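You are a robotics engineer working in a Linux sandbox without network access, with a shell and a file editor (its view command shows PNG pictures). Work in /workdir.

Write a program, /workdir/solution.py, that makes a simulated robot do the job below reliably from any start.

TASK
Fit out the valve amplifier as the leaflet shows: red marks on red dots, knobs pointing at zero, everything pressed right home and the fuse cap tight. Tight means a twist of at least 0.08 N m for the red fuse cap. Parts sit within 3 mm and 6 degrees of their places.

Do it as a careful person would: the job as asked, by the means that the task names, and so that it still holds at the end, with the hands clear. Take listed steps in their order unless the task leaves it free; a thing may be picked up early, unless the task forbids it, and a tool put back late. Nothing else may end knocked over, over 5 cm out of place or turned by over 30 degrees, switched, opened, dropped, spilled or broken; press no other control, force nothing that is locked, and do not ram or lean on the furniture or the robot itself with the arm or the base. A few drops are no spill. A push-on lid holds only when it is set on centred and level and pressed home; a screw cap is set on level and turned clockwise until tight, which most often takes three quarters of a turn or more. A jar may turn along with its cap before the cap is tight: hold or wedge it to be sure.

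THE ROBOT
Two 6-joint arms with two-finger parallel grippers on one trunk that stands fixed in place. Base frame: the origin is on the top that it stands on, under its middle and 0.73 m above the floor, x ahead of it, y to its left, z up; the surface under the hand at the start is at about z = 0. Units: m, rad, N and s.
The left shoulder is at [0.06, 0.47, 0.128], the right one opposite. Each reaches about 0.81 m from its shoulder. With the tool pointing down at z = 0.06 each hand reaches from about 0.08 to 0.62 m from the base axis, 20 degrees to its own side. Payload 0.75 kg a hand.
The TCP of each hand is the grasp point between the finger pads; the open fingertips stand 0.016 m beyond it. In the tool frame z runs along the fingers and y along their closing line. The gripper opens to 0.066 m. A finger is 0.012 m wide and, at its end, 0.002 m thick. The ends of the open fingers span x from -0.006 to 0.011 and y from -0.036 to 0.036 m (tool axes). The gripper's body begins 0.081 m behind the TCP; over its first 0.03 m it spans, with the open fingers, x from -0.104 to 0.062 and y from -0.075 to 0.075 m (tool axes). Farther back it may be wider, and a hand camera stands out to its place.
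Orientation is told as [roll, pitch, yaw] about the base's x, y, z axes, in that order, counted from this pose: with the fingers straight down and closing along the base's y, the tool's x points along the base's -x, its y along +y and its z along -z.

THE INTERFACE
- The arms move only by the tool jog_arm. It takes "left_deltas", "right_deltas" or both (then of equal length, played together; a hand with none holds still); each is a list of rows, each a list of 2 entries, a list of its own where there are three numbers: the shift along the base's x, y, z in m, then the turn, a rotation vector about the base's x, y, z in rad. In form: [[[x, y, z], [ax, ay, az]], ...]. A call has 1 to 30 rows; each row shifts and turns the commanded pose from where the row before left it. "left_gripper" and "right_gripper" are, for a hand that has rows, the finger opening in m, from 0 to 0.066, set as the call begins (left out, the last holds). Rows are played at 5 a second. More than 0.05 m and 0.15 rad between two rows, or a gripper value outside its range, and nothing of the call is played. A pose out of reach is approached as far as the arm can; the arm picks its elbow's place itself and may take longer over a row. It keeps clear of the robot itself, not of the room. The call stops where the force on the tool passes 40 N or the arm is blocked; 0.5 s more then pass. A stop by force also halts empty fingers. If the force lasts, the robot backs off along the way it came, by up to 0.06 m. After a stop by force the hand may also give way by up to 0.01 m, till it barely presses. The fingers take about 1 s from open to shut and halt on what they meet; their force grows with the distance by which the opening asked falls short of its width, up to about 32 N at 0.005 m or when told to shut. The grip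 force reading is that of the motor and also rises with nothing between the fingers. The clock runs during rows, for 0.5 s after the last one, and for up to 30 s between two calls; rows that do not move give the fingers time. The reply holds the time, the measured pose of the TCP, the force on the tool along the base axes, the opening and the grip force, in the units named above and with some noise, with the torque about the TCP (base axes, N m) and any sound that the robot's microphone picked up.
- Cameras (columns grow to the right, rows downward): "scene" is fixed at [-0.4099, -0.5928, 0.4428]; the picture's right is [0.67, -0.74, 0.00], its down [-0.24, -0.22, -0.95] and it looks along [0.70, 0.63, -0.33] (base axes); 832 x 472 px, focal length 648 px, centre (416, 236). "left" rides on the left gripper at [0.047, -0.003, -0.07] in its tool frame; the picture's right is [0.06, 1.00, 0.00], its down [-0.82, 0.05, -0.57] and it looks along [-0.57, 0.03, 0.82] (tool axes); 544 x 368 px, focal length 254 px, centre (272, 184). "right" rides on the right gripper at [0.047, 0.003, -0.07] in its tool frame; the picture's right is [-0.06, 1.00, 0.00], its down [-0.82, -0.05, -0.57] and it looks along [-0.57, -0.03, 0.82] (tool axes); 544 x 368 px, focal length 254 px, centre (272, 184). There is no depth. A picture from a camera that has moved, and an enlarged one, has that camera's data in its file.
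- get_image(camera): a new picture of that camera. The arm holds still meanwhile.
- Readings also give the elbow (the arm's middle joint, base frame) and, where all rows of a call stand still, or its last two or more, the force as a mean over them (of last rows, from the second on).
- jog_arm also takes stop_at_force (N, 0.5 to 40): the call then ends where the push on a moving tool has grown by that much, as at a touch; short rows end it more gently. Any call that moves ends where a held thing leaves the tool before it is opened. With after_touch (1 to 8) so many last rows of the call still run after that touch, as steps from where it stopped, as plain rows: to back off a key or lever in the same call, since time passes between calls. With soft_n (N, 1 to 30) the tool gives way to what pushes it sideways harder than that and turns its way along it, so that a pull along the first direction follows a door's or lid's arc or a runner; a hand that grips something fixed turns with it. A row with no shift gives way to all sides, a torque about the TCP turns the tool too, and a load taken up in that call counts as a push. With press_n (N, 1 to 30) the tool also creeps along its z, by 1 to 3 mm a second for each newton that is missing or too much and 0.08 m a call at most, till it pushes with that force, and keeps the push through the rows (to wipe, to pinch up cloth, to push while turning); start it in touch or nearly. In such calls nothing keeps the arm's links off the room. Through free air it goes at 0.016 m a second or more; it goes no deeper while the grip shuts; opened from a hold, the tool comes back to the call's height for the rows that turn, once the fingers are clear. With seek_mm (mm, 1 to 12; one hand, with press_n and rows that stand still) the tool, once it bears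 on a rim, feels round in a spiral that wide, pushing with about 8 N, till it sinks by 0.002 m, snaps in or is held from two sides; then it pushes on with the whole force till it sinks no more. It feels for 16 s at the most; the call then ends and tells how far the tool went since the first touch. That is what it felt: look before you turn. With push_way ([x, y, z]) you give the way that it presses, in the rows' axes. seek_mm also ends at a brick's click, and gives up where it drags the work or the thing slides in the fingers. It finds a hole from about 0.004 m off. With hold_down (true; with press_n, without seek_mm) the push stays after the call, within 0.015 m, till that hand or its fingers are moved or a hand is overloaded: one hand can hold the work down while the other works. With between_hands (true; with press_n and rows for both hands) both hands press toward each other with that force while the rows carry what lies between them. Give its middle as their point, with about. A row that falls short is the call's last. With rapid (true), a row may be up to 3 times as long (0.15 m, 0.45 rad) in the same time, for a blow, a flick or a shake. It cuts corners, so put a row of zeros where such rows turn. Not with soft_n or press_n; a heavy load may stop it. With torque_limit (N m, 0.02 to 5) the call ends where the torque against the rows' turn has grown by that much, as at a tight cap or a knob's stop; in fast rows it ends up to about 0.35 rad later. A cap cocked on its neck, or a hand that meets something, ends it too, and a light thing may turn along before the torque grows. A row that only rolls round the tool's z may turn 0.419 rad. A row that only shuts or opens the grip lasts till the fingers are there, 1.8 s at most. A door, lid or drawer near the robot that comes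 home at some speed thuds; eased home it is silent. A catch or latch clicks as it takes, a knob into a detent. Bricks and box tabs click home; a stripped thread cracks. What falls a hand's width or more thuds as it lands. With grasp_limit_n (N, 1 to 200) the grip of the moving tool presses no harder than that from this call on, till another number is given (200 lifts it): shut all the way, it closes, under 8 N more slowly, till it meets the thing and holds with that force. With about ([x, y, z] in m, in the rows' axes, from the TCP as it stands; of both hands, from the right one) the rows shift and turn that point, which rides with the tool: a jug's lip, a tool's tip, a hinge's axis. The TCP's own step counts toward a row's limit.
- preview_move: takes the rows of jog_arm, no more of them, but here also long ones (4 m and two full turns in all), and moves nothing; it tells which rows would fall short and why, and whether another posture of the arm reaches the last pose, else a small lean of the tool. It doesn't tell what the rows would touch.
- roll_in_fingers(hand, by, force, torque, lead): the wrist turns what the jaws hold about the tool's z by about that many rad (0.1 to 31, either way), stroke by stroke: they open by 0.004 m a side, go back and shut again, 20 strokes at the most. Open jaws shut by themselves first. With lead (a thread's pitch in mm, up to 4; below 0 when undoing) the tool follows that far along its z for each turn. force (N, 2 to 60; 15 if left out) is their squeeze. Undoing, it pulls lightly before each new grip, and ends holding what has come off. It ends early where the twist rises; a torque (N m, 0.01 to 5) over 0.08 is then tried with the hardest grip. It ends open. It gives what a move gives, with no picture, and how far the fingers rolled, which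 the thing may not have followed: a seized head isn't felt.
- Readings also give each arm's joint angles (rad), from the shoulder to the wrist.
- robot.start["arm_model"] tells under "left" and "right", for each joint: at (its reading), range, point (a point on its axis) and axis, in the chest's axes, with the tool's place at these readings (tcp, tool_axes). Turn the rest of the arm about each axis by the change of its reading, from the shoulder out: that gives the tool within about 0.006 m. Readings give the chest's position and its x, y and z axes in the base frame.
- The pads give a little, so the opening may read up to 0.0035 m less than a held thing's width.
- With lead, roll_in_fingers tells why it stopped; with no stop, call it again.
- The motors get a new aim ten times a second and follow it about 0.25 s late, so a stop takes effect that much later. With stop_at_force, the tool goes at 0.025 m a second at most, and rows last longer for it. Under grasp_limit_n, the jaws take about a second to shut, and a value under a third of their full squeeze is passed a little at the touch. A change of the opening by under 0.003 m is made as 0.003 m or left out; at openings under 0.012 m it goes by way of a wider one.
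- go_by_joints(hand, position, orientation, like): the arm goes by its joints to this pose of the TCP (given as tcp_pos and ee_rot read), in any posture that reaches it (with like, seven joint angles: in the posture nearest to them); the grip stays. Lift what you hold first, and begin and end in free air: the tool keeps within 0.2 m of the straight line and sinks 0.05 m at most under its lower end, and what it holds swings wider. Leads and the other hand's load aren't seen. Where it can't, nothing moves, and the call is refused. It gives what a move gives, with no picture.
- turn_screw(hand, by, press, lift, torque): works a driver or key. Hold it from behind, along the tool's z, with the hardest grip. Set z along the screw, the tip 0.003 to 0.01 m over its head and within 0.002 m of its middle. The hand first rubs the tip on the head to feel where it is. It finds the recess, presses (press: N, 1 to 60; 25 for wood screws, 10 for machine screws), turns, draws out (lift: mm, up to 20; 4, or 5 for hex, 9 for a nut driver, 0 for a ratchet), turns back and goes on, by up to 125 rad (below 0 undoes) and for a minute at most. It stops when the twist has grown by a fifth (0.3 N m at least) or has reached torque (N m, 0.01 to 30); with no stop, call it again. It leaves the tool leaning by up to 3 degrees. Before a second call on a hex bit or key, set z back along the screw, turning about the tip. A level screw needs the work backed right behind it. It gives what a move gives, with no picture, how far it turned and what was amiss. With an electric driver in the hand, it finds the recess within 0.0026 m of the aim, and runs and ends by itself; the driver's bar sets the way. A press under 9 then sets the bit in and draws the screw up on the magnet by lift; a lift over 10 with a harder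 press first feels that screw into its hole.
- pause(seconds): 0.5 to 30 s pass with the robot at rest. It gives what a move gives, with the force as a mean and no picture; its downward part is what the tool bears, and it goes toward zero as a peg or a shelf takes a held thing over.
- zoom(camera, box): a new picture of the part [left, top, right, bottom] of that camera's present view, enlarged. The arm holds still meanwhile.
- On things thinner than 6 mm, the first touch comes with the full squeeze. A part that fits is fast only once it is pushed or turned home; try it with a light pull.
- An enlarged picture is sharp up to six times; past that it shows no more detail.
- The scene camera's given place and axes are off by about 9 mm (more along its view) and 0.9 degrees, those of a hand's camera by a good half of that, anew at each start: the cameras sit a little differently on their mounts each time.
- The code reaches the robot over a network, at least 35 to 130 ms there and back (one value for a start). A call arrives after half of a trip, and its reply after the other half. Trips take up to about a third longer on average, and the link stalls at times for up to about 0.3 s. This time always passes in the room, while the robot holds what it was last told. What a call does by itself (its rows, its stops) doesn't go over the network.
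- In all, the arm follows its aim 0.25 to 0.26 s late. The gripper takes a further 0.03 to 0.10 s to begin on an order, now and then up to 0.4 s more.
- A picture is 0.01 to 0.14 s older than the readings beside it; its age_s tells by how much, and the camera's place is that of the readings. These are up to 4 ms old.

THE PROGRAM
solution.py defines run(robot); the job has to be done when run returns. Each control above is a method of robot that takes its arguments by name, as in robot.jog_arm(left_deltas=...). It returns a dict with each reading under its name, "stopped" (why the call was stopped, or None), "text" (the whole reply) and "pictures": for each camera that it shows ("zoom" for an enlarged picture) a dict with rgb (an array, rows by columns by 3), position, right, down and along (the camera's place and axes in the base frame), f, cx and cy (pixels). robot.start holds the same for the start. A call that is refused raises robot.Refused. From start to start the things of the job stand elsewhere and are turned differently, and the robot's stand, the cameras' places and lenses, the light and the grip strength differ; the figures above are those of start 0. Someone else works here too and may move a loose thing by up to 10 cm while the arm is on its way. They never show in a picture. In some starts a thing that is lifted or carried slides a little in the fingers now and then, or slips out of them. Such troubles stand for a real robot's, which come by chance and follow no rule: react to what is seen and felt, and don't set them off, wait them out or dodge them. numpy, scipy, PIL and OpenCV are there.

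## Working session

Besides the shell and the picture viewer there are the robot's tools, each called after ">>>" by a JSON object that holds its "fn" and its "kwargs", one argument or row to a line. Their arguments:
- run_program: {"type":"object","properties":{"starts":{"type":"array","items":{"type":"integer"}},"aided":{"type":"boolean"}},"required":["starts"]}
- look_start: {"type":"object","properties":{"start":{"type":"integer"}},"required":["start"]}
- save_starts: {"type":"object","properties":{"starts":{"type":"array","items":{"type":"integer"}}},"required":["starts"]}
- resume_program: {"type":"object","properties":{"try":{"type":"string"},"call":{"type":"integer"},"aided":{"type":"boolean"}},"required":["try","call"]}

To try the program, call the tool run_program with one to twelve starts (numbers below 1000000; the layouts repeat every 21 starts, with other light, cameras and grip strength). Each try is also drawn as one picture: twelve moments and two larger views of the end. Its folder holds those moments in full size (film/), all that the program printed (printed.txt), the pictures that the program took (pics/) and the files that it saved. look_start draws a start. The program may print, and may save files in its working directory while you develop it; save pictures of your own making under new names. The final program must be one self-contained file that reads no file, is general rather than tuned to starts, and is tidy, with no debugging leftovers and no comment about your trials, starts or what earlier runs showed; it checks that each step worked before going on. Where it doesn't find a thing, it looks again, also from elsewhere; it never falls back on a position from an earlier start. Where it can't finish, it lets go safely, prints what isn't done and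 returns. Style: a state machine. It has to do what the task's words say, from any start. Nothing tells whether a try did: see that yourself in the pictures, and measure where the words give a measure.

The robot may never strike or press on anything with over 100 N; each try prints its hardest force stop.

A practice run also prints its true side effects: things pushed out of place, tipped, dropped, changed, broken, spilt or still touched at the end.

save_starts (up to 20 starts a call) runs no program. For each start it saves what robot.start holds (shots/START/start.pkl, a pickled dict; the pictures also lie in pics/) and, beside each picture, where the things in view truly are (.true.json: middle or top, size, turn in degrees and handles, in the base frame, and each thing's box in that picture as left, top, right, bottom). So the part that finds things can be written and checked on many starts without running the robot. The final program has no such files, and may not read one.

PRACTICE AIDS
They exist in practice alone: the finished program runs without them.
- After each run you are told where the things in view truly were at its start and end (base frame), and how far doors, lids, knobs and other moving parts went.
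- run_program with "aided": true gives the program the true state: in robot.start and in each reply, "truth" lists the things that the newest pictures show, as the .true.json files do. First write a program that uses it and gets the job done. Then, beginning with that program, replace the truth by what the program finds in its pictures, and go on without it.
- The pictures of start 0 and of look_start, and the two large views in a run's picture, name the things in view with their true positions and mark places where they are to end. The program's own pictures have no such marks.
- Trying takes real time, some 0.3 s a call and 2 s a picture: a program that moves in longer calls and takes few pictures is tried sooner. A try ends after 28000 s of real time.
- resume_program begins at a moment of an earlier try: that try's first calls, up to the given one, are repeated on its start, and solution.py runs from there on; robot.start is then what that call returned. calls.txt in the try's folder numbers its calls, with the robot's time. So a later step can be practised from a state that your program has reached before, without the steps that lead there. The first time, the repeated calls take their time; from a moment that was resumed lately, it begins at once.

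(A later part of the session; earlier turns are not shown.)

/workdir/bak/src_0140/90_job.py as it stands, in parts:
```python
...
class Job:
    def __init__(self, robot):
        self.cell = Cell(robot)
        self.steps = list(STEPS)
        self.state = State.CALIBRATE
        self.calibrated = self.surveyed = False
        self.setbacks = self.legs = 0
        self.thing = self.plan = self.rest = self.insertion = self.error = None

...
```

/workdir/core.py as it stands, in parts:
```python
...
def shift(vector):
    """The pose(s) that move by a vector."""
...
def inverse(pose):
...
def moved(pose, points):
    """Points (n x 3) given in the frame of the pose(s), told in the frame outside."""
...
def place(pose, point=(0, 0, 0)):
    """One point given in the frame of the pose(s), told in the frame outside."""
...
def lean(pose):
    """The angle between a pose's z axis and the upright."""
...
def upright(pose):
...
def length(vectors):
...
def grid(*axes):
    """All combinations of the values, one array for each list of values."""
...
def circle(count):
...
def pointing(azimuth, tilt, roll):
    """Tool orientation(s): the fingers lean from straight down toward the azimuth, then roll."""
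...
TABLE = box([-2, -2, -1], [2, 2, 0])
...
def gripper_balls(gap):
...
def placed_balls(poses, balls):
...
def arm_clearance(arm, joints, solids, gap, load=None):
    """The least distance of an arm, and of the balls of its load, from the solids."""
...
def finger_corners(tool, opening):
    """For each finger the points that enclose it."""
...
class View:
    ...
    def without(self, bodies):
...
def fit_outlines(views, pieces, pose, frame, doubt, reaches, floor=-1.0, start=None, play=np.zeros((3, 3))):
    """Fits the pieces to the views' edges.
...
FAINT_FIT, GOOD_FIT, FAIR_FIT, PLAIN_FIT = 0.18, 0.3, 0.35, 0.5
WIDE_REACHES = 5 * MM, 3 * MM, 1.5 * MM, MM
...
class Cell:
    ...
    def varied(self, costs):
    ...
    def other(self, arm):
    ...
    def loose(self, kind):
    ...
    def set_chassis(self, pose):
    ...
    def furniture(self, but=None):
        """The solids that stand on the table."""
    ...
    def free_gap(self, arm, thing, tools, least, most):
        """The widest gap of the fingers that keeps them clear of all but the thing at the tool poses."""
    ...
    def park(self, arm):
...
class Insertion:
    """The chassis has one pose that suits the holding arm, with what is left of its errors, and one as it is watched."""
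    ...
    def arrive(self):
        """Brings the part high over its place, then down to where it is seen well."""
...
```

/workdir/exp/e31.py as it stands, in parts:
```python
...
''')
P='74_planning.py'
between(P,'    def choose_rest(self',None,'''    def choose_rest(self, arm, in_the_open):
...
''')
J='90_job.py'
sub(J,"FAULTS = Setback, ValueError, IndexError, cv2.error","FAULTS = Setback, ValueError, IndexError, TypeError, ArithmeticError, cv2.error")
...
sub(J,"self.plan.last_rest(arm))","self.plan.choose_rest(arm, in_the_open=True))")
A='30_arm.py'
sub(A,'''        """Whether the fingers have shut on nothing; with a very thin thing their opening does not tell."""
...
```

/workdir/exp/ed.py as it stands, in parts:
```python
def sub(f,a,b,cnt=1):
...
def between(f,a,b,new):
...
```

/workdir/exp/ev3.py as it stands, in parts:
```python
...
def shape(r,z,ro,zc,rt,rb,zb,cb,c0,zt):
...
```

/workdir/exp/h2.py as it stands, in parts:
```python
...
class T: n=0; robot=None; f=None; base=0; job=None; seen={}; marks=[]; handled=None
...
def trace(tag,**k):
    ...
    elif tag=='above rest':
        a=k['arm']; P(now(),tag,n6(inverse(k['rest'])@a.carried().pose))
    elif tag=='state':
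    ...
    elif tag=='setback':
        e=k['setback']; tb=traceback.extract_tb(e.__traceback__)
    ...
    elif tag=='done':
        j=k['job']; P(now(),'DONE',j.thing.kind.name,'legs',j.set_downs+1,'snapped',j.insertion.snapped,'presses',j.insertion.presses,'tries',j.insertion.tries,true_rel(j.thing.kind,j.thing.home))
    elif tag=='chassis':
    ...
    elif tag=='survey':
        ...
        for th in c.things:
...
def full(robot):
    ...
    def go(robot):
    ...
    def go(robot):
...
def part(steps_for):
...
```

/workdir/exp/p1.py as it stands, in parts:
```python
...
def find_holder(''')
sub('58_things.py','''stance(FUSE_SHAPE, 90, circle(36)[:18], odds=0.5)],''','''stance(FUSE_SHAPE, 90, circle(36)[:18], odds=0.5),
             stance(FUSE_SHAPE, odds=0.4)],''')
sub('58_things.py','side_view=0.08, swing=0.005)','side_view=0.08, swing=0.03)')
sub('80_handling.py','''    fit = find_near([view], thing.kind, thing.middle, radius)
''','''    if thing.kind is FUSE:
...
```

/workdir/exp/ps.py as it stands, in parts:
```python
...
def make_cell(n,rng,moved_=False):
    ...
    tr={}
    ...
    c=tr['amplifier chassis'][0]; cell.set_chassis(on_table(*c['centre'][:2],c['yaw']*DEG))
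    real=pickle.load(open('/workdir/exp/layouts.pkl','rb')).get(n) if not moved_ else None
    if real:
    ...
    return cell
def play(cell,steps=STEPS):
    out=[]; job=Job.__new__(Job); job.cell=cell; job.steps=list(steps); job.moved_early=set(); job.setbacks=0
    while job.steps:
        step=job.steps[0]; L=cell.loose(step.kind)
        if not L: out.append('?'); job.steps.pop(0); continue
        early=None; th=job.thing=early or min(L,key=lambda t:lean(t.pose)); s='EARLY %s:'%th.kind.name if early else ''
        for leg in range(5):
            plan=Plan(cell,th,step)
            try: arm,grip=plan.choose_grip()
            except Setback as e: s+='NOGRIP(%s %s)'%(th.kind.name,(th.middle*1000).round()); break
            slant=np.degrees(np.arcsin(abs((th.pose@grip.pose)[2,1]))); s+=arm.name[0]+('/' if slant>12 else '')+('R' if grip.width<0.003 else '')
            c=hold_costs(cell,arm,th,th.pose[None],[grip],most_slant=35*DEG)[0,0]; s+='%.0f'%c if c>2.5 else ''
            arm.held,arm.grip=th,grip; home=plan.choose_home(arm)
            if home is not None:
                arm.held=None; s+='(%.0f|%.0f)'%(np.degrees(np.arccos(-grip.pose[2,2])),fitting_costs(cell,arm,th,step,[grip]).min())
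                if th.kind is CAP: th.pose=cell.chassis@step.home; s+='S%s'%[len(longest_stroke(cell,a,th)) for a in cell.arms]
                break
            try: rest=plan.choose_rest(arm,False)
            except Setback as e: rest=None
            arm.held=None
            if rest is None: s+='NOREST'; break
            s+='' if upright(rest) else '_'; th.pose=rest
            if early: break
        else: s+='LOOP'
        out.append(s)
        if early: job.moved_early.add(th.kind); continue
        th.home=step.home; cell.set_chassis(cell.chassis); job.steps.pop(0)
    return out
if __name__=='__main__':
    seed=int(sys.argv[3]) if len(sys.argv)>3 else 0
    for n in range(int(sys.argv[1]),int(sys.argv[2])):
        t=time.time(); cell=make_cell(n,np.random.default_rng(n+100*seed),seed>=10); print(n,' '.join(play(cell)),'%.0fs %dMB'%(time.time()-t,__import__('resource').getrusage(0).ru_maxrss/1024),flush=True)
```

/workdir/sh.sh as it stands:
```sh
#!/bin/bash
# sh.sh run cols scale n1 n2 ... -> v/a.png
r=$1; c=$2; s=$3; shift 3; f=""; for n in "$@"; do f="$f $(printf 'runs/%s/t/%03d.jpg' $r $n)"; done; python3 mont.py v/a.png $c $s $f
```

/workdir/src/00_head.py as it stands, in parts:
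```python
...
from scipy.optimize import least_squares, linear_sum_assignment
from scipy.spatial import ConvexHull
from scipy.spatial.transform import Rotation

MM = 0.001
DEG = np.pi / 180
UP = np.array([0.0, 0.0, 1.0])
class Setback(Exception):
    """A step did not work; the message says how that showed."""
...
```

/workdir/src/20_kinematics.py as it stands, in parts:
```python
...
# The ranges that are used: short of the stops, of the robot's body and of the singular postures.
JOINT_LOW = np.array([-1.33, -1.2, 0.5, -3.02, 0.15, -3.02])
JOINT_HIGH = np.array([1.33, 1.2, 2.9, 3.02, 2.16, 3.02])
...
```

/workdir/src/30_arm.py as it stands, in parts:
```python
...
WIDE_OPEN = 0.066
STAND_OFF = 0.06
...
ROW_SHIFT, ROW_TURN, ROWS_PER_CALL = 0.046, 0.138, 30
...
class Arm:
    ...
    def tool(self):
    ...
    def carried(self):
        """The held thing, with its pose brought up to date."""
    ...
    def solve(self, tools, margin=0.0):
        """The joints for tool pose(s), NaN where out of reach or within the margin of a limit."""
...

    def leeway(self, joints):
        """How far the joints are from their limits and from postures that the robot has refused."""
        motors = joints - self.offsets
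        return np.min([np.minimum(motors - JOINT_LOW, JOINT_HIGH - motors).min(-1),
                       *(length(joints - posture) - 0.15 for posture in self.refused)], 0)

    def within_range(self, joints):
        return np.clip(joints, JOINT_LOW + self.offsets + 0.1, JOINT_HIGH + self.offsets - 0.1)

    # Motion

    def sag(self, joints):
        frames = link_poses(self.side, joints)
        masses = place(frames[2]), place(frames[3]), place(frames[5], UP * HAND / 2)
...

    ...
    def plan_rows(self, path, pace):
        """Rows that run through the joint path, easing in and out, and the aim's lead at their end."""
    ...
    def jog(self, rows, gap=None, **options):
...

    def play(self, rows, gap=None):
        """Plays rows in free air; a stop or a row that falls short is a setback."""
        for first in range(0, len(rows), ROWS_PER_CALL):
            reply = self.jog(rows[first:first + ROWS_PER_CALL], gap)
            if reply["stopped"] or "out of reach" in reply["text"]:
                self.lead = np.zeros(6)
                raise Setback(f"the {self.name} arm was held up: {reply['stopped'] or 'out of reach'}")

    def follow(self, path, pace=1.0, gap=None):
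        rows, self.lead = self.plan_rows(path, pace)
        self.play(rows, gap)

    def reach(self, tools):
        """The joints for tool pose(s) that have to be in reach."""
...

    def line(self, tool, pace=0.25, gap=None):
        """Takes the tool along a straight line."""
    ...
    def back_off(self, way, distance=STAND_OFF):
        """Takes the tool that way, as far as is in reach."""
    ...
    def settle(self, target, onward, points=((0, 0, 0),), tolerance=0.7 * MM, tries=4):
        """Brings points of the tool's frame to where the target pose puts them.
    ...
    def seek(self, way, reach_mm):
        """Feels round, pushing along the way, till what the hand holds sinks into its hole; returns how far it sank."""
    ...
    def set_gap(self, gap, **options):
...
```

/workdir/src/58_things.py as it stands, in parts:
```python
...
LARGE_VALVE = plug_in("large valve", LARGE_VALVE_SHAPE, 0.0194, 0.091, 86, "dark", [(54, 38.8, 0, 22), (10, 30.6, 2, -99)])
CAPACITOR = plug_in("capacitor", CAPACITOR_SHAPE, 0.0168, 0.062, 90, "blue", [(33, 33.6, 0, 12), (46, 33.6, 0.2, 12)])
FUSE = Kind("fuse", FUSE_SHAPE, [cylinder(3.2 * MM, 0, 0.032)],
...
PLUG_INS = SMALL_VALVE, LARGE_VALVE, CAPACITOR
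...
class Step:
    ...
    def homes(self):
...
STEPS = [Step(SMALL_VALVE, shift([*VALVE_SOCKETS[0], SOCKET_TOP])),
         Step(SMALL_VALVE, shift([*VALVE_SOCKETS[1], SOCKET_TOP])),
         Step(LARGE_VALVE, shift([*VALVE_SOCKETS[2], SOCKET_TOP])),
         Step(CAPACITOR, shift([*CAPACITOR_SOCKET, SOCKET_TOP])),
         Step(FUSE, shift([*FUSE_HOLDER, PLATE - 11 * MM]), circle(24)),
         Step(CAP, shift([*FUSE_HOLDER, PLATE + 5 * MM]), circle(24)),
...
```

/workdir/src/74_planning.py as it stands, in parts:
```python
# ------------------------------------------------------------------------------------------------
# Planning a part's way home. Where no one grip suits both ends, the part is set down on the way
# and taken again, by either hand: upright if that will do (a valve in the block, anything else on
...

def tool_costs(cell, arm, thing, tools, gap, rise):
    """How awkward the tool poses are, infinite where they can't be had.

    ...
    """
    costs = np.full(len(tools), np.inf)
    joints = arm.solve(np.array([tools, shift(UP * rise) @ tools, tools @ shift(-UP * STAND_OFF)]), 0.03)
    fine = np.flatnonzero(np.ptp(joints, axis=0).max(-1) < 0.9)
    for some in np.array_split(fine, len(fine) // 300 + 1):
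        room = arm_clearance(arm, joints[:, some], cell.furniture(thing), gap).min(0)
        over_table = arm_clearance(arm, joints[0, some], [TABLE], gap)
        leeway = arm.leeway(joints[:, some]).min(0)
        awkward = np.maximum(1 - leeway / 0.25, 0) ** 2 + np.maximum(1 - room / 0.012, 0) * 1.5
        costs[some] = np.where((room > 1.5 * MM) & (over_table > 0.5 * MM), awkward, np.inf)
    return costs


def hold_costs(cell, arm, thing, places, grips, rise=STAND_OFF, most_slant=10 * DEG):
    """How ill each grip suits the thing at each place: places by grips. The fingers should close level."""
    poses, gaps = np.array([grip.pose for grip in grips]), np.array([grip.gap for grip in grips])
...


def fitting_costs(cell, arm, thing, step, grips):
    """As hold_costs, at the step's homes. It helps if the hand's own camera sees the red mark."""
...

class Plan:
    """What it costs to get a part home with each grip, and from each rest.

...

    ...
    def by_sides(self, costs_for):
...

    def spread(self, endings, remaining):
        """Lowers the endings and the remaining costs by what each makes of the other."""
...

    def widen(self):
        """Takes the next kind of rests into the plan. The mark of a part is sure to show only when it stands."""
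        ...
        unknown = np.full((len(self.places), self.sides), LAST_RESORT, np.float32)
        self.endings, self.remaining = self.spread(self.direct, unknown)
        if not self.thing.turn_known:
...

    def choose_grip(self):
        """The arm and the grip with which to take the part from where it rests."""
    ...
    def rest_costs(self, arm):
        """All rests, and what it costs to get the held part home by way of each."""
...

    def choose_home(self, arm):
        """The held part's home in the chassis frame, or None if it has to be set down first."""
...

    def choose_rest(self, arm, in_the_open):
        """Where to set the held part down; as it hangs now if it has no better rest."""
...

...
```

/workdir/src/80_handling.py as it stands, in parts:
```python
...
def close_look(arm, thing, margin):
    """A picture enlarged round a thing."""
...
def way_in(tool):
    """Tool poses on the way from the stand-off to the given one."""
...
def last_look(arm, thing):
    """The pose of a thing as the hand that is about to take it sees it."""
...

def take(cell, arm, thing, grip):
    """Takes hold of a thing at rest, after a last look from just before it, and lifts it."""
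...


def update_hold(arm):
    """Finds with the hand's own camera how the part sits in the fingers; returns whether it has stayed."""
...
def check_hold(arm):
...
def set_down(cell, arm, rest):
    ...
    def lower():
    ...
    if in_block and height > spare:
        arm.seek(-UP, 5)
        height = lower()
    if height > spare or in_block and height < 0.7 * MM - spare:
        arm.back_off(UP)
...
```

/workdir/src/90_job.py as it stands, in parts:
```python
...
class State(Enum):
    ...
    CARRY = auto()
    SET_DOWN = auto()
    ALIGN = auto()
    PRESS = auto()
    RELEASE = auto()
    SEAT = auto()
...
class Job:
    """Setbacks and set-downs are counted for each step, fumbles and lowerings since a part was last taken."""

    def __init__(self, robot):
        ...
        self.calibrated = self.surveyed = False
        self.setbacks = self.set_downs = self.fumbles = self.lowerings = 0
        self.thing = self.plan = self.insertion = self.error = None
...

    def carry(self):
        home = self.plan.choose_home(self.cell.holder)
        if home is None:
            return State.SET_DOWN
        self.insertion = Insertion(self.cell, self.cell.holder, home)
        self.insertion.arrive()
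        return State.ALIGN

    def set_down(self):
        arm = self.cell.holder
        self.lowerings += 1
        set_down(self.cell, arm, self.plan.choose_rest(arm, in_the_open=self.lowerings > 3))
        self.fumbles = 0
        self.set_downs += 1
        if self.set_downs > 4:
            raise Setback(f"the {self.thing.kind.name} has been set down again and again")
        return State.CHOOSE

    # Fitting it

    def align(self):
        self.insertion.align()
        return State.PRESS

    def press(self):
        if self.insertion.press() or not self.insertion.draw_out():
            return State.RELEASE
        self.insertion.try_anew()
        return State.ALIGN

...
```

```bash
cd /workdir && cat > /tmp/e2.py <<'EOF'
import sys; sys.path.insert(0,'/workdir/exp')
from ed import *
sub('00_head.py','from scipy.spatial import ConvexHull\n','from scipy.spatial import ConvexHull\nfrom scipy.spatial.distance import cdist\n')
sub('20_kinematics.py','[-1.33, -1.2, 0.5, -3.02, 0.15, -3.02]','[-1.33, -1.2, 0.36, -3.02, 0.15, -3.02]')
between('30_arm.py','    def leeway(self, joints):','    # Motion','''    def leeway(self, joints):
        """How far the joints are from their limits and from postures that the robot has refused.

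        An elbow that is nearly straight gains little reach by turning, so its leeway counts less.
        """
        motors = joints - self.offsets
        return np.min([np.minimum((motors - JOINT_LOW) * [1, 1, 0.3, 1, 1, 1], JOINT_HIGH - motors).min(-1),
                       *(length(joints - posture) - 0.15 for posture in self.refused)], 0)

    def within_range(self, joints):
        return np.clip(joints, JOINT_LOW + self.offsets + [0.1, 0.1, 0.25, 0.1, 0.1, 0.1], JOINT_HIGH + self.offsets - 0.1)

''')
between('74_planning.py','# Planning a part','def tool_costs','''# Planning a part's way home. Where no one grip suits both ends, the part goes from hand to hand,
# or it is set down on the way and taken again, by either hand: upright if that will do (a valve in
# the block, anything else on the table), or else lying in the open.
# ------------------------------------------------------------------------------------------------

LEG_COST, HAND_OVER_COST, LAST_RESORT = 1.5, 3.0, 30.0
# The costs that are good enough without any rest on the way, and with upright rests alone.
GOOD_ENOUGH = 2.5, 8.5
# How much wider than a part the fingers open when it goes from hand to hand.
HAND_OVER_PLAY = 0.016


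''')
between('74_planning.py','    costs = np.full(len(tools), np.inf)','def hold_costs','''    costs = np.full(len(tools), np.inf)
    joints = arm.solve(np.array([tools, shift(UP * rise) @ tools, tools @ shift(-UP * STAND_OFF)]), 0.015)
    fine = np.flatnonzero(np.ptp(joints, axis=0).max(-1) < 0.9)
    for some in np.array_split(fine, len(fine) // 300 + 1):
        room = arm_clearance(arm, joints[:, some], cell.furniture(thing), gap).min(0)
        over_table = arm_clearance(arm, joints[0, some], [TABLE], gap)
        leeway = arm.leeway(joints[:, some]).min(0)
        awkward = sum(weight * np.maximum(1 - spare / enough, 0) ** power for spare, enough, weight, power in
                      ((leeway, 0.25, 0.8, 2), (leeway, 0.1, 3, 2), (room, 12 * MM, 1.5, 1), (room, 3.5 * MM, 3, 1)))
        costs[some] = np.where((room > 0) & (over_table > 0.5 * MM), awkward, np.inf)
    return costs


''')
sub('74_planning.py','class Plan:\n','''def hands_apart(grips, other):
    """How far a hand with each of the grips stays from the other hand with its grip."""
    balls = gripper_balls(other.width + HAND_OVER_PLAY)
    centres, radii = placed_balls(np.array([grip.pose for grip in grips]), balls)
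    distances = (cdist(centres.reshape(-1, 3), moved(other.pose, balls[:, :3])) - radii).min(1)
    return (distances.reshape(len(grips), -1) - radii).min(1)


def meeting_place(cell, giver, taking):
    """A pose in the air for the held part at which both hands are at ease, each on its own side."""
    x, y, z, azimuth, tilt, roll = grid([0.22, 0.32], [-0.08, 0, 0.08], [0.24], circle(12), DEG * np.arange(10, 91, 20), circle(12))
    poses = shift(np.column_stack([x, y, z])) @ pointing(azimuth, tilt, roll) @ inverse(giver.grip.pose)
    costs = np.zeros(len(poses))
    for arm, grip in ((giver, giver.grip), (cell.other(giver), taking)):
        tools = poses @ grip.pose
        costs += tool_costs(cell, arm, giver.held, tools, WIDE_OPEN, 0.0) + tools[:, :3, 2] @ [0, 2 * arm.side, 1]
    if not np.isfinite(costs).any():
        raise Setback(f"the hands cannot meet at the {giver.held.kind.name}")
    return poses[cell.varied(costs).argmin()]


class Plan:
''')
sub('74_planning.py','''    def spread(self, endings, remaining):''','''    def hand_over_costs(self, arm, grips):
        """The other hand's best grips, and what it costs to get home by each of them from each of the arm's grips."""
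        costs = self.direct[self.cell.arms.index(self.cell.other(arm))].ravel()
        best = np.argsort(costs)[:20 * (self.thing.kind in PLUG_INS)]
        table = [np.where(hands_apart(grips, self.grips[index]) > 5 * MM, costs[index], np.inf) for index in best]
        return [self.grips[index] for index in best], HAND_OVER_COST + np.reshape(table, (-1, len(grips)))

    @cached_property
    def without_rests(self):
        handed = self.by_sides(lambda arm: self.hand_over_costs(arm, self.grips)[1].min(0, initial=np.inf)[None])
        return np.minimum(self.direct, handed[:, 0])

    def spread(self, endings, remaining):''')
sub('74_planning.py','self.spread(self.direct, unknown)','self.spread(self.without_rests, unknown)')
between('74_planning.py','    def choose_home(self, arm):','    def choose_rest','''    def costs_ahead(self, arm):
        """What it costs to get the held part home: by way of a rest, at once, and by way of the other hand."""
        if not self.thing.turn_known:
            return np.array([0, np.inf, np.inf])
        at_once = fitting_costs(self.cell, arm, self.thing, self.step, [arm.grip]).min() - 1.0
        if at_once > GOOD_ENOUGH[1] and standing_places in self.finders:
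            self.widen()
        costs = self.rest_costs(arm)[1], at_once, self.hand_over_costs(arm, [arm.grip])[1]
        trace("place", costs=np.round([np.min(cost, initial=np.inf) for cost in costs], 1))
        return np.array([np.min(cost, initial=np.inf) for cost in costs])

    def choose_home(self, arm):
        """The held part's home in the chassis frame."""
        costs = fitting_costs(self.cell, arm, self.thing, self.step, [arm.grip])[:, 0]
        return self.step.homes[self.cell.varied(costs).argmin()]

    def choose_taking(self, arm):
        """The other hand's grip on the held part."""
        grips, costs = self.hand_over_costs(arm, [arm.grip])
        return grips[self.cell.varied(costs[:, 0]).argmin()]

''')
between('80_handling.py','def take(cell, arm, thing, grip):','def update_hold','''def close_on(arm, thing, grip, gap):
    """Comes in from the stand-off with the fingers that far open, and shuts them on the thing."""
    target = thing.pose @ grip.pose
    onward = target[:3, 2]
    arm.set_gap(gap)
    arm.line(shift(-onward * 0.03) @ target)
    arm.settle(shift(-onward * 0.03) @ target, onward, tolerance=(gap - grip.width) / 6, tries=2)
    arm.line(target, 0.15)
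    arm.settle(target, onward, tolerance=1.2 * MM, tries=2)
    arm.set_gap(0.0)
    trace("closed", arm=arm, thing=thing, grip=grip, target=target, gap=gap)
    if not grip.width - 6 * MM < arm.opening < grip.width + 3 * MM:
        arm.set_gap(gap)
        raise Setback(f"the fingers did not close on the {thing.kind.name}")
    arm.held, arm.grip = thing, replace(grip, pose=inverse(thing.pose) @ arm.tool)


def take(cell, arm, thing, grip):
    """Takes hold of a thing at rest, after a last look from just before it, and lifts it."""
    cell.park(cell.other(arm))
    for _ in range(3):
        stand_off = way_in(thing.pose @ grip.pose)[:1]
        cell.go(arm, arm.reach(stand_off)[0], cell.free_gap(arm, thing, stand_off, grip.gap, WIDE_OPEN))
        expected, thing.pose = thing.pose, last_look(arm, thing)
        if length(place(thing.pose) - place(expected)) < 6 * MM:
            break
    close_on(arm, thing, grip, cell.free_gap(arm, thing, way_in(thing.pose @ grip.pose), grip.gap, grip.width + 0.024))
    arm.back_off(UP)
    update_hold(arm)


def hand_over(cell, giver, grip):
    """Gives the held part to the other hand, which takes it with that grip."""
    taker, thing = cell.other(giver), giver.held
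    pose = meeting_place(cell, giver, grip)
    cell.park(taker)
    cell.go(giver, giver.reach(pose @ giver.grip.pose))
    check_hold(giver)
    cell.go(taker, taker.reach(way_in(giver.carried().pose @ grip.pose)[0]), WIDE_OPEN)
    view = close_look(taker, giver.carried(), 0.012).without(finger_corners(giver.tool, giver.opening))
    fit = fit_outlines([view], thing.kind.shape.body, thing.pose, thing.pose @ shift(thing.kind.shape.middle),
                       [3 * MM, 3 * MM, 2 * MM, 0.02, 0.02, 1e-4], WIDE_REACHES[:3])
    trace("offered", view=view, thing=thing, fit=fit)
    if fit.score > FAIR_FIT:
        thing.pose = fit.pose
    close_on(taker, thing, grip, grip.width + HAND_OVER_PLAY)
    giver.held = None
    giver.set_gap(giver.grip.width + HAND_OVER_PLAY)
    giver.back_off(-giver.tool[:3, 2], 0.09)
    update_hold(taker)


''')
sub('80_handling.py','''        arm.seek(-UP, 5)
        height = lower()
''','''        arm.seek(-UP, 5)
        height = lower() if update_hold(arm) else np.inf
''')
sub('90_job.py','''    SET_DOWN = auto()
''','''    SET_DOWN = auto()
    HAND_OVER = auto()
    BRING = auto()
''')
between('90_job.py','    def carry(self):','    # Fitting it','''    def carry(self):
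        return (State.SET_DOWN, State.BRING, State.HAND_OVER)[self.plan.costs_ahead(self.cell.holder).argmin()]

    def set_down(self):
        arm = self.cell.holder
        self.lowerings += 1
        set_down(self.cell, arm, self.plan.choose_rest(arm, in_the_open=self.lowerings > 3))
        self.count_leg()
        return State.CHOOSE

    def hand_over(self):
        arm = self.cell.holder
        hand_over(self.cell, arm, self.plan.choose_taking(arm))
        self.count_leg()
        return State.CARRY

    def count_leg(self):
        self.fumbles = 0
        self.legs += 1
        if self.legs > 4:
            raise Setback(f"the {self.thing.kind.name} has been passed on again and again")

    def bring(self):
        arm = self.cell.holder
        self.insertion = Insertion(self.cell, arm, self.plan.choose_home(arm))
        self.insertion.arrive()
        return State.ALIGN

''')
sub('90_job.py','self.set_downs','self.legs',9)
sub('90_job.py','Setbacks and set-downs are counted for each step','Setbacks and legs of the way are counted for each step')
sub('exp/h2.py','j.set_downs+1','j.legs+1')
sub('58_things.py','[(33, 33.6, 0, 12), (46, 33.6, 0.2, 12)]','[(24, 33.6, 0.4, 12), (33, 33.6, 0, 12), (46, 33.6, 0.2, 12)]')
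between('30_arm.py','    def play(self, rows, gap=None):','    def reach(self, tools):','''    def play(self, rows, gap=None):
        """Plays rows in free air; a stop or a row that falls short is a setback."""
        for first in range(0, len(rows), ROWS_PER_CALL):
            reply = self.jog(rows[first:first + ROWS_PER_CALL], gap)
            if reply["stopped"] or "out of reach" in reply["text"]:
                self.lead = np.zeros(6)
                raise Setback(f"the {self.name} arm was held up: {reply['stopped'] or 'out of reach'}")

    def follow(self, path, pace=1.0, gap=None):
        rows, self.lead = self.plan_rows(path, pace)
        self.play(rows, gap)

''')
between('exp/ps.py','def play(','if __name__','''def play(cell,steps=STEPS):
    out=[]
    for step in steps:
        L=cell.loose(step.kind)
        if not L: out.append('?'); continue
        th=min(L,key=lambda t:lean(t.pose)); s=''; th.turn_known=True; done=False
        for leg in range(5):
            plan=Plan(cell,th,step)
            try: arm,grip=plan.choose_grip()
            except Setback as e: s+='NOGRIP(%s %s)'%(th.kind.name,(th.middle*1000).round()); break
            slant=np.degrees(np.arcsin(abs((th.pose@grip.pose)[2,1]))); s+=arm.name[0]+('/' if slant>12 else '')+('R' if grip.width<0.003 else '')
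            c=hold_costs(cell,arm,th,th.pose[None],[grip],most_slant=35*DEG)[0,0]; s+='%.0f'%c if c>2.5 else ''
            arm.held,arm.grip=th,grip; way=plan.costs_ahead(arm).argmin()
            if way==2:
                g=plan.choose_taking(arm)
                try: P=meeting_place(cell,arm,g); s+='H%.0f'%np.degrees(np.arccos(g.pose[:3,2]@grip.pose[:3,2]))
                except Setback: s+='NOMEET'
                arm.held=None; arm=cell.other(arm); grip=g; arm.held,arm.grip=th,g; way=plan.costs_ahead(arm).argmin()
            if way==1:
                arm.held=None; s+='(%.0f|%.0f)'%(np.degrees(np.arccos(-grip.pose[2,2])),fitting_costs(cell,arm,th,step,[grip]).min())
                break
            try: rest=plan.choose_rest(arm,False)
            except Setback as e: rest=None
            arm.held=None
            if rest is None: s+='NOREST'; break
            s+='' if upright(rest) else '_'; th.pose=rest
        else: s+='LOOP'
        out.append(s)
        th.home=step.home; cell.set_chassis(cell.chassis)
    return out
''')
EOF
python3 /tmp/e2.py && python3 build.py && cd exp && (timeout 550 python3 ps.py 0 11 > /tmp/p1.txt 2>&1 & timeout 550 python3 ps.py 11 21 > /tmp/p2.txt 2>&1; wait; cat /tmp/p1.txt /tmp/p2.txt | cut -c1-200)
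```

```text
3064 lines
0 ll(23|1) ll(15|0) l(15|0) ll(8|1) r(30|1) r(0|1) lr(23|1) ll(7|1) r(38|1) 54s 378MB
1 l/3l(15|0) ll(15|0) l(15|0) ll(15|2) l(30|1) r(0|1) l(30|1) l(15|1) rl(23|0) 52s 399MB
2 ll(15|0) ll(15|0) NOGRIP(large valve [-62. 419.  18.]) l/4H86(15|1) r(30|1) r(0|1) l(30|2) l(7|1) r(45|1) 43s 408MB
3 ll(15|0) ll(15|0) l(15|0) lH83(8|1) r(30|1) r(0|1) ll(0|1) r(15|1) rl(23|0) 52s 408MB
4 l(15|0) ll(15|0) l3H80(23|0) ll(15|4) r(30|1) r(0|1) r(30|2) l(0|1) rl(23|0) 59s 408MB
5 l(15|0) l(15|0) l(15|0) ll(15|1) r(30|1) r(7|1) l(45|2) l(7|1) rR_l(22|1) 37s 408MB
6 l(15|0) l/l(15|0) l(15|1) l3H83(23|2) r(30|1) r(0|1) l(0|1) r(15|1) rR_l(38|2) 47s 408MB
7 l(15|0) ll(15|0) ll(15|0) l4H112(15|1) r(30|1) r(15|1) l(7|1) r(30|2) rl(23|0) 39s 408MB
8 ll(15|0) ll(15|0) l/7l(15|0) l/4l(23|6) r(30|1) r(0|1) l(0|1) r(30|1) rl(23|0) 95s 408MB
9 l(15|0) l/6l(15|0) l(15|0) ll(15|2) r(30|1) r(0|1) l(7|1) r(15|1) rl(23|0) 51s 408MB
11 l(30|1) l/4H93(15|0) l/l(15|1) lH83(8|1) r(30|1) r(15|1) l(30|2) l(7|1) r3(68|3) 44s 381MB
12 l(15|0) l(15|0) ll(15|0) l/5H84(8|1) r(30|1) r(0|1) l(0|1) r(15|1) rR_l(30|1) 49s 389MB
13 l3l(15|0) l/3l(15|0) l(15|0) l4H90(15|1) r(30|1) r(0|1) r(30|2) r(8|1) rR_l(30|1) 62s 398MB
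14 l(23|1) l/3(75|4) l5H83(15|0) ll(8|1) r(30|1) r(0|1) lr(23|1) l(15|1) r(75|3) 56s 408MB
15 l(52|2) ll(15|1) l(60|4) l3H87(15|1) r(30|1) r(7|1) r(30|2) r(30|1) r5(75|3) 49s 408MB
16 l/3l(15|0) l3l(15|0) l(15|0) lH83(8|1) r(30|1) r(0|1) ll(0|1) l(15|1) rl(23|0) 51s 408MB
17 l(15|0) ll(15|0) ll(15|0) l/4H94(15|1) r(30|1) r(0|1) l(15|1) ll(0|1) rl(23|0) 63s 408MB
18 l(15|0) l3H97(15|1) l/l(15|0) l3H94(15|2) r(30|2) r(38|2) ll(7|1) l(0|1) rr(15|0) 61s 408MB
19 l(15|0) ll(15|0) ll(15|0) l3H90(15|1) r(30|1) r(7|1) ll(0|1) r(15|2) rr(45|1) 50s 408MB
20 l(15|0) r/(45|2) ll(15|0) l3H99(8|1) l(23|1) r(7|3) l(7|1) ll(0|1) r(67|3) 54s 408MB
```

```bash
cd /workdir && cat > solution.py <<'EOF'
import sys; sys.path[:0]=['/workdir','/workdir/exp']
import h2
def run(robot): h2.part(lambda s: list(h2.STEPS[:4]))(robot)
EOF
```

```text
(no output)
```

>>> {"fn": "run_program", "kwargs": {
  "starts": [108,111,116,123],
  "aided": true
}}

```text
start 108: the program ran to its end; ended at 820 s after 477 calls; force stops 0; side effects: none; picture: runs/034_start108/film.png
truly, at the start (base frame, m): amplifier chassis middle [0.361, 0.006, 0.048], turned -85.0 degrees; ceramic fuse middle [0.179, -0.133, 0.021], turned -87.0 degrees; small valve middle [0.219, 0.139, 0.015], turned 9.0 degrees; large valve middle [0.338, 0.237, 0.059], turned -105.0 degrees; blue can capacitor middle [0.433, 0.294, 0.017], turned 26.0 degrees; red fuse cap middle [0.199, -0.287, 0.011], turned 103.0 degrees; large cream knob middle [0.037, 0.081, 0.01], turned 114.0 degrees; small cream knob middle [0.2, 0.023, 0.01], turned 140.0 degrees; valve guard middle [0.34, -0.283, 0.032], turned -70.0 degrees; beech valve block middle [0.305, 0.27, 0.011], turned -90.0 degrees; beech fuse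 block middle [0.179, -0.133, 0.008], turned -87.0 degrees; leaflet middle [0.582, 0.029, 0.133], turned -91.0 degrees; green dotted key middle [0.365, -0.398, 0.009], turned -89.0 degrees
truly, at the end (base frame, m): amplifier chassis middle [0.361, 0.006, 0.048], turned -85.0 degrees; ceramic fuse middle [0.179, -0.133, 0.021], turned -87.0 degrees; small valve middle [0.381, 0.064, 0.08], turned -86.0 degrees; small valve middle [0.377, 0.112, 0.08], turned -86.0 degrees; large valve middle [0.386, 0.012, 0.089], turned -86.0 degrees; blue can capacitor middle [0.404, -0.046, 0.074], turned -85.0 degrees; red fuse cap middle [0.199, -0.287, 0.011], turned 103.0 degrees; large cream knob middle [0.037, 0.081, 0.01], turned 114.0 degrees; small cream knob middle [0.2, 0.023, 0.01], turned 140.0 degrees; valve guard middle [0.34, -0.283, 0.032], turned -70.0 degrees; black key middle [0.22, -0.445, 0.015], turned -89.0 degrees; purple dotted key middle [0.365, -0.452, 0.009], turned -90.0 degrees; green dotted key middle [0.365, -0.398, 0.009], turned -89.0 degrees; orange dotted key middle [0.365, -0.506, 0.009], turned -91.0 degrees; blue dotted key middle [0.365, -0.56, 0.009], turned -89.0 degrees; beech valve block middle [0.305, 0.271, 0.011], turned -90.0 degrees

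start 111: the program ran to its end; ended at 697 s after 437 calls; force stops 1, the hardest at 40 N; side effects: none; picture: runs/034_start111/film.png
truly, at the start (base frame, m): amplifier chassis middle [0.422, 0.025, 0.048], turned -87.0 degrees; ceramic fuse middle [0.269, -0.108, 0.021], turned -62.0 degrees; small valve middle [0.322, 0.303, 0.05], turned -70.0 degrees; small valve middle [0.255, 0.263, 0.015], turned 7.0 degrees; large valve middle [0.388, 0.237, 0.059], turned -105.0 degrees; blue can capacitor middle [0.47, 0.246, 0.017], turned 19.0 degrees; red fuse cap middle [0.253, -0.215, 0.011], turned -113.0 degrees; large cream knob middle [0.213, 0.178, 0.01], turned -98.0 degrees; small cream knob middle [0.21, 0.005, 0.01], turned 37.0 degrees; valve guard middle [0.455, -0.264, 0.032], turned 112.0 degrees; beech fuse block middle [0.269, -0.108, 0.008], turned -62.0 degrees; beech valve block middle [0.355, 0.27, 0.011], turned -90.0 degrees; leaflet middle [0.634, 0.02, 0.133], turned -90.0 degrees; green dotted key middle [0.415, -0.398, 0.009], turned -89.0 degrees
truly, at the end (base frame, m): amplifier chassis middle [0.422, 0.025, 0.048], turned -87.0 degrees; ceramic fuse middle [0.269, -0.108, 0.021], turned -62.0 degrees; small valve middle [0.443, 0.13, 0.08], turned -88.0 degrees; small valve middle [0.445, 0.082, 0.08], turned -87.0 degrees; large valve middle [0.448, 0.03, 0.089], turned -88.0 degrees; blue can capacitor middle [0.463, -0.029, 0.074], turned -87.0 degrees; red fuse cap middle [0.253, -0.215, 0.011], turned -113.0 degrees; large cream knob middle [0.213, 0.178, 0.01], turned -98.0 degrees; small cream knob middle [0.21, 0.005, 0.01], turned 37.0 degrees; valve guard middle [0.455, -0.264, 0.032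], turned 112.0 degrees; black key middle [0.27, -0.445, 0.015], turned -89.0 degrees; black key middle [0.27, -0.5, 0.015], turned -92.0 degrees; black key middle [0.27, -0.555, 0.015], turned -86.0 degrees; purple dotted key middle [0.415, -0.452, 0.009], turned -90.0 degrees; green dotted key middle [0.415, -0.398, 0.009], turned -89.0 degrees; orange dotted key middle [0.415, -0.506, 0.009], turned -91.0 degrees

start 116: the program ran to its end; ended at 757 s after 507 calls; force stops 0; side effects: none; picture: runs/034_start116/film.png
truly, at the start (base frame, m): amplifier chassis middle [0.287, -0.048, 0.048], turned 180.0 degrees; ceramic fuse middle [0.226, -0.184, 0.021], turned -53.0 degrees; small valve middle [0.112, 0.283, 0.015], turned 132.0 degrees; small valve middle [0.256, 0.197, 0.05], turned -122.0 degrees; large valve middle [0.416, 0.218, 0.018], turned 109.0 degrees; blue can capacitor middle [0.379, 0.34, 0.017], turned 48.0 degrees; red fuse cap middle [0.238, -0.282, 0.011], turned -165.0 degrees; small cream knob middle [0.192, 0.138, 0.01], turned 36.0 degrees; valve guard middle [0.376, -0.271, 0.032], turned 135.0 degrees; beech valve block middle [0.29, 0.229, 0.011], turned -92.0 degrees; beech fuse block middle [0.226, -0.184, 0.008], turned -53.0 degrees; leaflet middle [0.584, 0.02, 0.133], turned -90.0 degrees; green dotted key middle [0.365, -0.398, 0.009], turned -89.0 degrees
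truly, at the end (base frame, m): amplifier chassis middle [0.287, -0.048, 0.048], turned 180.0 degrees; ceramic fuse middle [0.226, -0.184, 0.021], turned -53.0 degrees; small valve middle [0.343, -0.073, 0.08], turned 180.0 degrees; small valve middle [0.391, -0.074, 0.08], turned 179.0 degrees; large valve middle [0.291, -0.074, 0.089], turned 179.0 degrees; blue can capacitor middle [0.231, -0.085, 0.074], turned 180.0 degrees; red fuse cap middle [0.238, -0.282, 0.011], turned -165.0 degrees; small cream knob middle [0.192, 0.138, 0.01], turned 36.0 degrees; valve guard middle [0.376, -0.271, 0.032], turned 135.0 degrees; black key middle [0.22, -0.445, 0.015], turned -89.0 degrees; black key middle [0.22, -0.5, 0.015], turned -92.0 degrees; purple dotted key middle [0.365, -0.452, 0.009], turned -90.0 degrees; black key middle [0.22, -0.555, 0.015], turned -86.0 degrees; green dotted key middle [0.365, -0.398, 0.009], turned -89.0 degrees; orange dotted key middle [0.365, -0.506, 0.009], turned -91.0 degrees; blue dotted key middle [0.365, -0.56, 0.009], turned -89.0 degrees

start 123: the program ran to its end; ended at 636 s after 414 calls; force stops 0; side effects: none; picture: runs/034_start123/film.png
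truly, at the start (base frame, m): amplifier chassis middle [0.275, 0.038, 0.048], turned 89.0 degrees; small valve middle [0.135, 0.244, 0.015], turned 123.0 degrees; small valve middle [0.272, 0.237, 0.05], turned -120.0 degrees; large valve middle [0.407, 0.245, 0.018], turned -24.0 degrees; blue can capacitor middle [0.406, 0.078, 0.017], turned 14.0 degrees; red fuse cap middle [0.174, -0.286, 0.011], turned 147.0 degrees; large cream knob middle [0.072, 0.074, 0.01], turned 79.0 degrees; small cream knob middle [0.158, 0.129, 0.01], turned -95.0 degrees; valve guard middle [0.368, -0.278, 0.032], turned 71.0 degrees; leaflet middle [0.574, 0.072, 0.133], turned -92.0 degrees; beech valve block middle [0.305, 0.27, 0.011], turned -90.0 degrees; beech fuse block middle [0.143, -0.122, 0.008], turned -55.0 degrees; green dotted key middle [0.365, -0.398, 0.009], turned -89.0 degrees; purple dotted key middle [0.365, -0.452, 0.009], turned -90.0 degrees
truly, at the end (base frame, m): amplifier chassis middle [0.275, 0.038, 0.048], turned 89.0 degrees; small valve middle [0.248, -0.017, 0.08], turned 89.0 degrees; small valve middle [0.247, -0.066, 0.08], turned 89.0 degrees; large valve middle [0.249, 0.034, 0.089], turned 89.0 degrees; blue can capacitor middle [0.238, 0.095, 0.074], turned 89.0 degrees; red fuse cap middle [0.174, -0.286, 0.011], turned 147.0 degrees; large cream knob middle [0.072, 0.074, 0.01], turned 79.0 degrees; small cream knob middle [0.158, 0.129, 0.01], turned -95.0 degrees; valve guard middle [0.368, -0.278, 0.032], turned 71.0 degrees; black key middle [0.22, -0.445, 0.015], turned -89.0 degrees; black key middle [0.22, -0.5, 0.015], turned -92.0 degrees; purple dotted key middle [0.365, -0.452, 0.009], turned -90.0 degrees; green dotted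 key middle [0.365, -0.398, 0.009], turned -89.0 degrees; black key middle [0.22, -0.555, 0.015], turned -86.0 degrees; orange dotted key middle [0.365, -0.506, 0.009], turned -91.0 degrees; blue dotted key middle [0.365, -0.56, 0.009], turned -89.0 degrees
```

```bash
cd /workdir; python3 st.py 034 | cut -c1-200 | head -50; for r in runs/034_*; do grep -A14 "== HAND_OVER" $r/log.txt | grep -v push | cut -c1-150 | head -12; done
```

```text
# 034_start108
   [198|369] !! stopped in row 3 (left hand): it sank and bears again, or is held from two sides; the commanded pose is now the measured one 
   [458|799] !! stopped in row 3 (right hand): it sank and bears again, or is held from two sides; the commanded pose is now the measured one 
   [474|819] PRINT All parts are fitted.
   [477|819] END cpu 151 rss 524
   done: svalv/L2 svalv/L2 lvalv capac/L3
# 034_start111
   [166|280] !! stopped in row 2 (left hand): the force on the tool passed its limit at 40 N (the readings are from after the stop); the commanded pose i
   [415|671] !! stopped in row 3 (right hand): it sank and bears again, or is held from two sides; the commanded pose is now the measured one 
   [434|696] PRINT All parts are fitted.
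   [437|696] END cpu 105 rss 467
   done: svalv svalv/L2 lvalv capac/L2
# 034_start116
   [234|375] !! stopped in row 3 (right hand): it sank and bears again, or is held from two sides; the commanded pose is now the measured one 
   [504|757] PRINT All parts are fitted.
   [507|757] END cpu 116 rss 514
   done: svalv svalv/L2 lvalv/L2 capac/L2/T2
# 034_start123
   [411|636] PRINT All parts are fitted.
   [414|636] END cpu 128 rss 509
   done: svalv svalv/L2 lvalv capac/L2
[418|734] == HAND_OVER capacitor cpu 149
[421|737] held [79] capacitor 0.63 d [ 0.2 -0.1 -0.1 -0.1 -0.  -0.4]  (slid 0.63 kept 0.63)
[424|741] offered [80] capacitor 0.72 d [-1.5  0.  -1.5  0.1  0.1  0. ] 
[429|751] closed 32.5 gap 50 F 29.8 miss [-0.2  0.1 -0.5 -0.5 -0.1 -0.2]
[432|756] held [81] capacitor 0.60 d [ 2.4 -1.1  1.6 -0.5 -0.3 -3.2]  (slid 0.67 kept 0.60)
[432|756] == CARRY capacitor cpu 149
[432|756] place costs=[inf 0.5 inf]
[432|756] == BRING capacitor cpu 149
[438|767] held [82] capacitor 0.68 d [ 0.  -0.1  0.3  0.   0.6 -1.5]  (slid 0.69 kept 0.68)
[445|774] measure [83, 84] capacitor 0.62 d [ 0.1 -0.1  0.3  0.1  0.5  0.8]  marks [15, 15] ERR [-0.6  1.3 30.9  0.6  0.8  0.6] TRUE [-0.  1. 47.] yaw
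[446|776] == ALIGN capacitor cpu 150
[450|780] measure [85, 86] capacitor 0.61 d [-0.   0.1  0.   0.2 -0.  -0.3]  marks [9, 14] ERR [-0.3  0.5  4.2  0.2  0.1 -0.5] TRUE [-0.  0. 20.] yaw 
[352|566] == HAND_OVER capacitor cpu 102
[355|570] held [67] capacitor 0.57 d [-0.1 -0.1  0.1 -0.3 -0.1 -1.2]  (slid 0.57 kept 0.57)
[358|574] offered [68] capacitor 0.75 d [-0.6  0.5 -1.1  0.3 -0.7 -0. ] 
[364|585] closed 32.6 gap 50 F 33.2 miss [ 0.6 -0.1 -0.1 -0.1  0.1 -0.4]
[367|590] held [69] capacitor 0.77 d [-0.4  0.3  0.5 -0.  -0.   1.8]  (slid 0.77 kept 0.77)
[367|590] == CARRY capacitor cpu 102
[367|590] place costs=[inf 1.8 inf]
[367|590] == BRING capacitor cpu 102
[373|604] held [70] capacitor 0.74 d [-0.1 -0.  -0.1 -0.   0.1 -0.1]  (slid 0.72 kept 0.74)
[381|614] measure [71, 72] capacitor 0.61 d [ 0.1 -0.1  0.3 -0.1  0.4 -5.1]  marks [7, 23] ERR [ 1.7 -0.9 26.8 -0.3 -0.  -5.3] TRUE [ 1. -1. 43.] yaw 
[382|616] == ALIGN capacitor cpu 103
[389|627] glimpse shift=[0.4 0.2 0.1]
[193|323] == HAND_OVER small valve cpu 84
[196|327] held [32] small valve 0.57 d [-0.3  0.2  0.2  0.1  0.3  0.7]  (slid 0.57 kept 0.57)
[199|330] offered [33] small valve 0.57 d [ 1.3  1.4  0.6 -0.2 -0.7 -0. ] 
[203|337] closed 27.0 gap 44 F 30.9 miss [ 0.2  0.7 -0.2 -0.2 -0.1 -0.2]
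[206|342] held [34] small valve 0.60 d [-0.5 -1.3  0.9 -0.5  0.1  3.7]  (slid 0.60 kept 0.60)
[206|342] == CARRY small valve cpu 84
[206|342] place costs=[ inf -0.4  inf]
[206|342] == BRING small valve cpu 85
[212|348] swung [35] small valve 0.51 d [-2.1 -1.2 -5.2  1.5 -3.3 -1. ]  (stayed 0.52)
[212|348] held [36] small valve 0.48 d [-0.1 -0.3 -0.2 -0.2 -0.2 -3.8]  (slid 0.51 kept 0.48)
[219|355] measure [37, 38] small valve 0.43 d [-0.4 -0.  -0.6 -0.1 -0.3  3. ]  marks [21, 29] ERR [ 0.1 -1.2 32.2 -0.3 -0.4  2.8] TRUE [-48.   0.   1.
[220|357] == ALIGN small valve cpu 86
[336|536] == HAND_OVER capacitor cpu 125
[339|540] held [64] capacitor 0.55 d [ 0.6 -0.  -0.2 -0.1 -0.5 -0.1]  (slid 0.56 kept 0.55)
[342|544] offered [65] capacitor 0.64 d [ 2.   1.8 -0.2 -0.1  1.9  0. ] 
[347|553] closed 32.7 gap 50 F 32.4 miss [ 1.3 -0.3  0.7 -0.5  0.3  0.5]
[350|557] held [66] capacitor 0.69 d [0.6 0.8 0.8 0.5 0.  3.4]  (slid 0.67 kept 0.69)
[350|557] == CARRY capacitor cpu 126
[350|557] place costs=[inf 3.3 inf]
[350|557] == BRING capacitor cpu 126
[356|568] held [67] capacitor 0.60 d [ 0.  -0.1  0.  -0.1 -0.2  2.3]  (slid 0.60 kept 0.60)
[360|572] glimpse shift=[-2.3  0.2 -0.1]
[363|574] glimpse shift=[0.3 0.1 0.1]
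[363|574] measure [68, 69] capacitor 0.64 d [-0.2  0.1  0.1  0.  -0.1 -4.8]  marks [0, 16] ERR [-2.7  0.5 25.2 -0.   0.2 -4.8] TRUE [-3. -0. 42.] yaw 
```

```bash
cd /workdir && python3 lg.py 034_start111 140 185 | cut -c1-220 | head -24; echo; python3 lg.py 034_start116 400 505 | cut -c1-200 | grep -v "== \|glimpse" | head -40; ./sh.sh 034_start108 3 0.9 79 80 81
```

```text
[145|257] measure [21, 22] small valve 0.59 d [-0.1 -0 0.3 0.2 0.2 0.6] marks [15, 29] ERR [-1.2 1.5 30.2 0.4 0.6 0.9] TRUE [-1 2 46] yaw -1 tilt 1
[146|259] == ALIGN small valve cpu 65
[151|265] measure [23, 24] small valve 0.52 d [0.1 -0.1 0.2 0.2 0.2 -0.2] marks [14, 28] ERR [-0.1 -0.1 5.6 0.1 0.3 -0.3] TRUE [0 1 22] yaw -2 tilt 0
[151|265] == PRESS small valve cpu 66
   push 21.5:2 19.8:1 17.5:1 16.9:8 16.8:8 13.6:8 12.6:12 12.3:12 9.5:12 8.8:15 7.7:16 7.7:19 7.3:19 6.6:22
[166|280] !! stopped in row 2 (left hand): the force on the tool passed its limit at 40 N (the readings are from after the stop); the commanded pose is now the measured o
   push 3.1:2!stopped in row 2 (le
[166|280] == RELEASE small valve cpu 66
[168|284] == CHECK small valve cpu 66
[170|284] inspect [25, 26] small valve 0.61 d [-0 0.1 -0.2 0.1 0.3 -0.4] marks [14, 25] ERR [0 0.1 -0 0.1 0.3 -0.4] TRUE [0 1 1] yaw -1 tilt 0
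[170|284] DONE small valve legs 1 snapped True presses 0 tries 0 TRUE [0 1 1] yaw -1 tilt 0
[170|284] == CHOOSE small valve cpu 66
[170|284] == LOCATE small valve cpu 66
[175|293] locate [27] valve block 0.67 d [1.3 0.8 0.8 -0.5 0.4 0.1] 
[178|295] rival score=0.152
[178|295] locate [28] small valve 0.50 d [-0.8 0.6 0.1 2.2 0.9 0] 
[178|295] mark [29] small valve 0.54 d [-0.3 -0 -0 0.3 0.2 112.2] mark 0.76 26
[178|295] == TAKE small valve cpu 68
[178|295] grip left cost 4.98 h40 w28 tilt 45 eye [81 -39 61]
[181|312] last look [30] small valve 0.64 d [1.6 0 -0.5 -0.5 -1.3 0] 

[401|611] held [79] capacitor 0.71 d [0.2 -0.2 0 -0.1 -0.1 1.4] (slid 0.71 kept 0.71)
[408|617] measure [80, 81] capacitor 0.66 d [0.1 -0.2 0.1 -0.1 -0.3 -1.4] marks [4, 23] ERR [1.4 -2.5 31.1 -0.4 -0.3 -1.4] TRUE [1 -2 47] yaw -3 tilt 1
[416|629] measure [82, 83] capacitor 0.63 d [-0.1 0.4 -0.1 0.4 0.2 1.2] marks [0, 23] ERR [1.9 0.3 3.5 0.2 -0.2 0.9] TRUE [2 0 20] yaw -2 tilt 1
[421|635] measure [84, 85] capacitor 0.63 d [-0 0 -0 0 -0 0] marks [0, 23] ERR [0.1 -0.1 3.7 0.1 -0.3 0.3] TRUE [-0 -1 20] yaw -3 tilt 1
   push 20.9:1 19.4:2 17.8:2 17.0:2 16.8:11 16.8:12 16.7:16
[430|661] SEEK moved [-0.7 0.1 -1.4] [0.1 -0.5 -0.6]
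   push 7.6:3 7.5:2 6.7:-2 5.6:-1 3.6:-2 3.3:-3 1.7:-4 1.3:-3 -1.8:-3
[442|672] held [86] capacitor 0.78 d [-0.1 0.2 1.3 0.3 0.5 -0.8] (slid 0.79 kept 0.78)
[444|672] measure [87, 88] capacitor 0.66 d [0 -0 0.2 0.2 -0.3 0.2] marks [0, 21] ERR [0.5 -9.6 6.8 -0.1 0.2 -0.1] TRUE [1 -10 23] yaw -3 tilt 1
[448|676] measure [89, 90] capacitor 0.62 d [-0 0.2 -0.1 0.1 0.2 0.3] marks [0, 23] ERR [-0.5 0.3 4.3 -0.1 0.4 -0.1] TRUE [-0 0 21] yaw -3 tilt 1
   push 21.5:1 19.0:2 17.3:2 16.8:3 16.3:9 16.3:10 16.2:18
[457|702] SEEK moved [0.4 0.2 -0.7] [0.1 -0.2 0.3]
   push 7.2:1 7.1:-2 5.6:-1 4.1:-2 2.0:-3 1.8:-4 1.0:-3 0.6:-4
[468|712] held [91] capacitor 0.77 d [0.5 0.1 0.3 0.2 -0.5 -0.6] (slid 0.77 kept 0.77)
[470|712] measure [92, 93] capacitor 0.66 d [0.1 -0.1 0.2 0.1 -0.4 -0.1] marks [0, 23] ERR [2.2 -6.1 5.2 0.1 -0.9 -0.2] TRUE [1 -7 21] yaw -3 tilt 2
[477|723] measure [94, 95] capacitor 0.62 d [-0.1 0.2 -0.1 0.2 0.3 0.1] marks [0, 23] ERR [0 1.4 2.3 0.5 0.3 3.9] TRUE [-0 1 19] yaw 1 tilt 1
[482|729] measure [96, 97] capacitor 0.62 d [-0 -0.1 0 -0.1 -0.1 -0.2] marks [0, 23] ERR [-0 0.1 3.9 0 -0.1 3.9] TRUE [-0 0 20] yaw 1 tilt 1
   push 20.6:2 18.9:2 16.6:2 15.4:3 14.9:5 13.5:7 13.0:8 9.1:6 8.8:10 6.8:15 6.2:16
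[494|741] !! snap
   push 2.8:15!snap 2.7:19
[500|747] inspect [98] capacitor 0.59 d [0.2 1 -1.2 -0.9 -0.7 2.4] marks [0, 20] ERR [0 0.4 -0.7 -1 -0.7 2.4] TRUE [-0 -1 -0] yaw 0 tilt 1
[500|747] DONE capacitor legs 2 snapped True presses 0 tries 2 TRUE [-0 -1 -0] yaw 0 tilt 1
[504|757] PRINT All parts are fitted.
```

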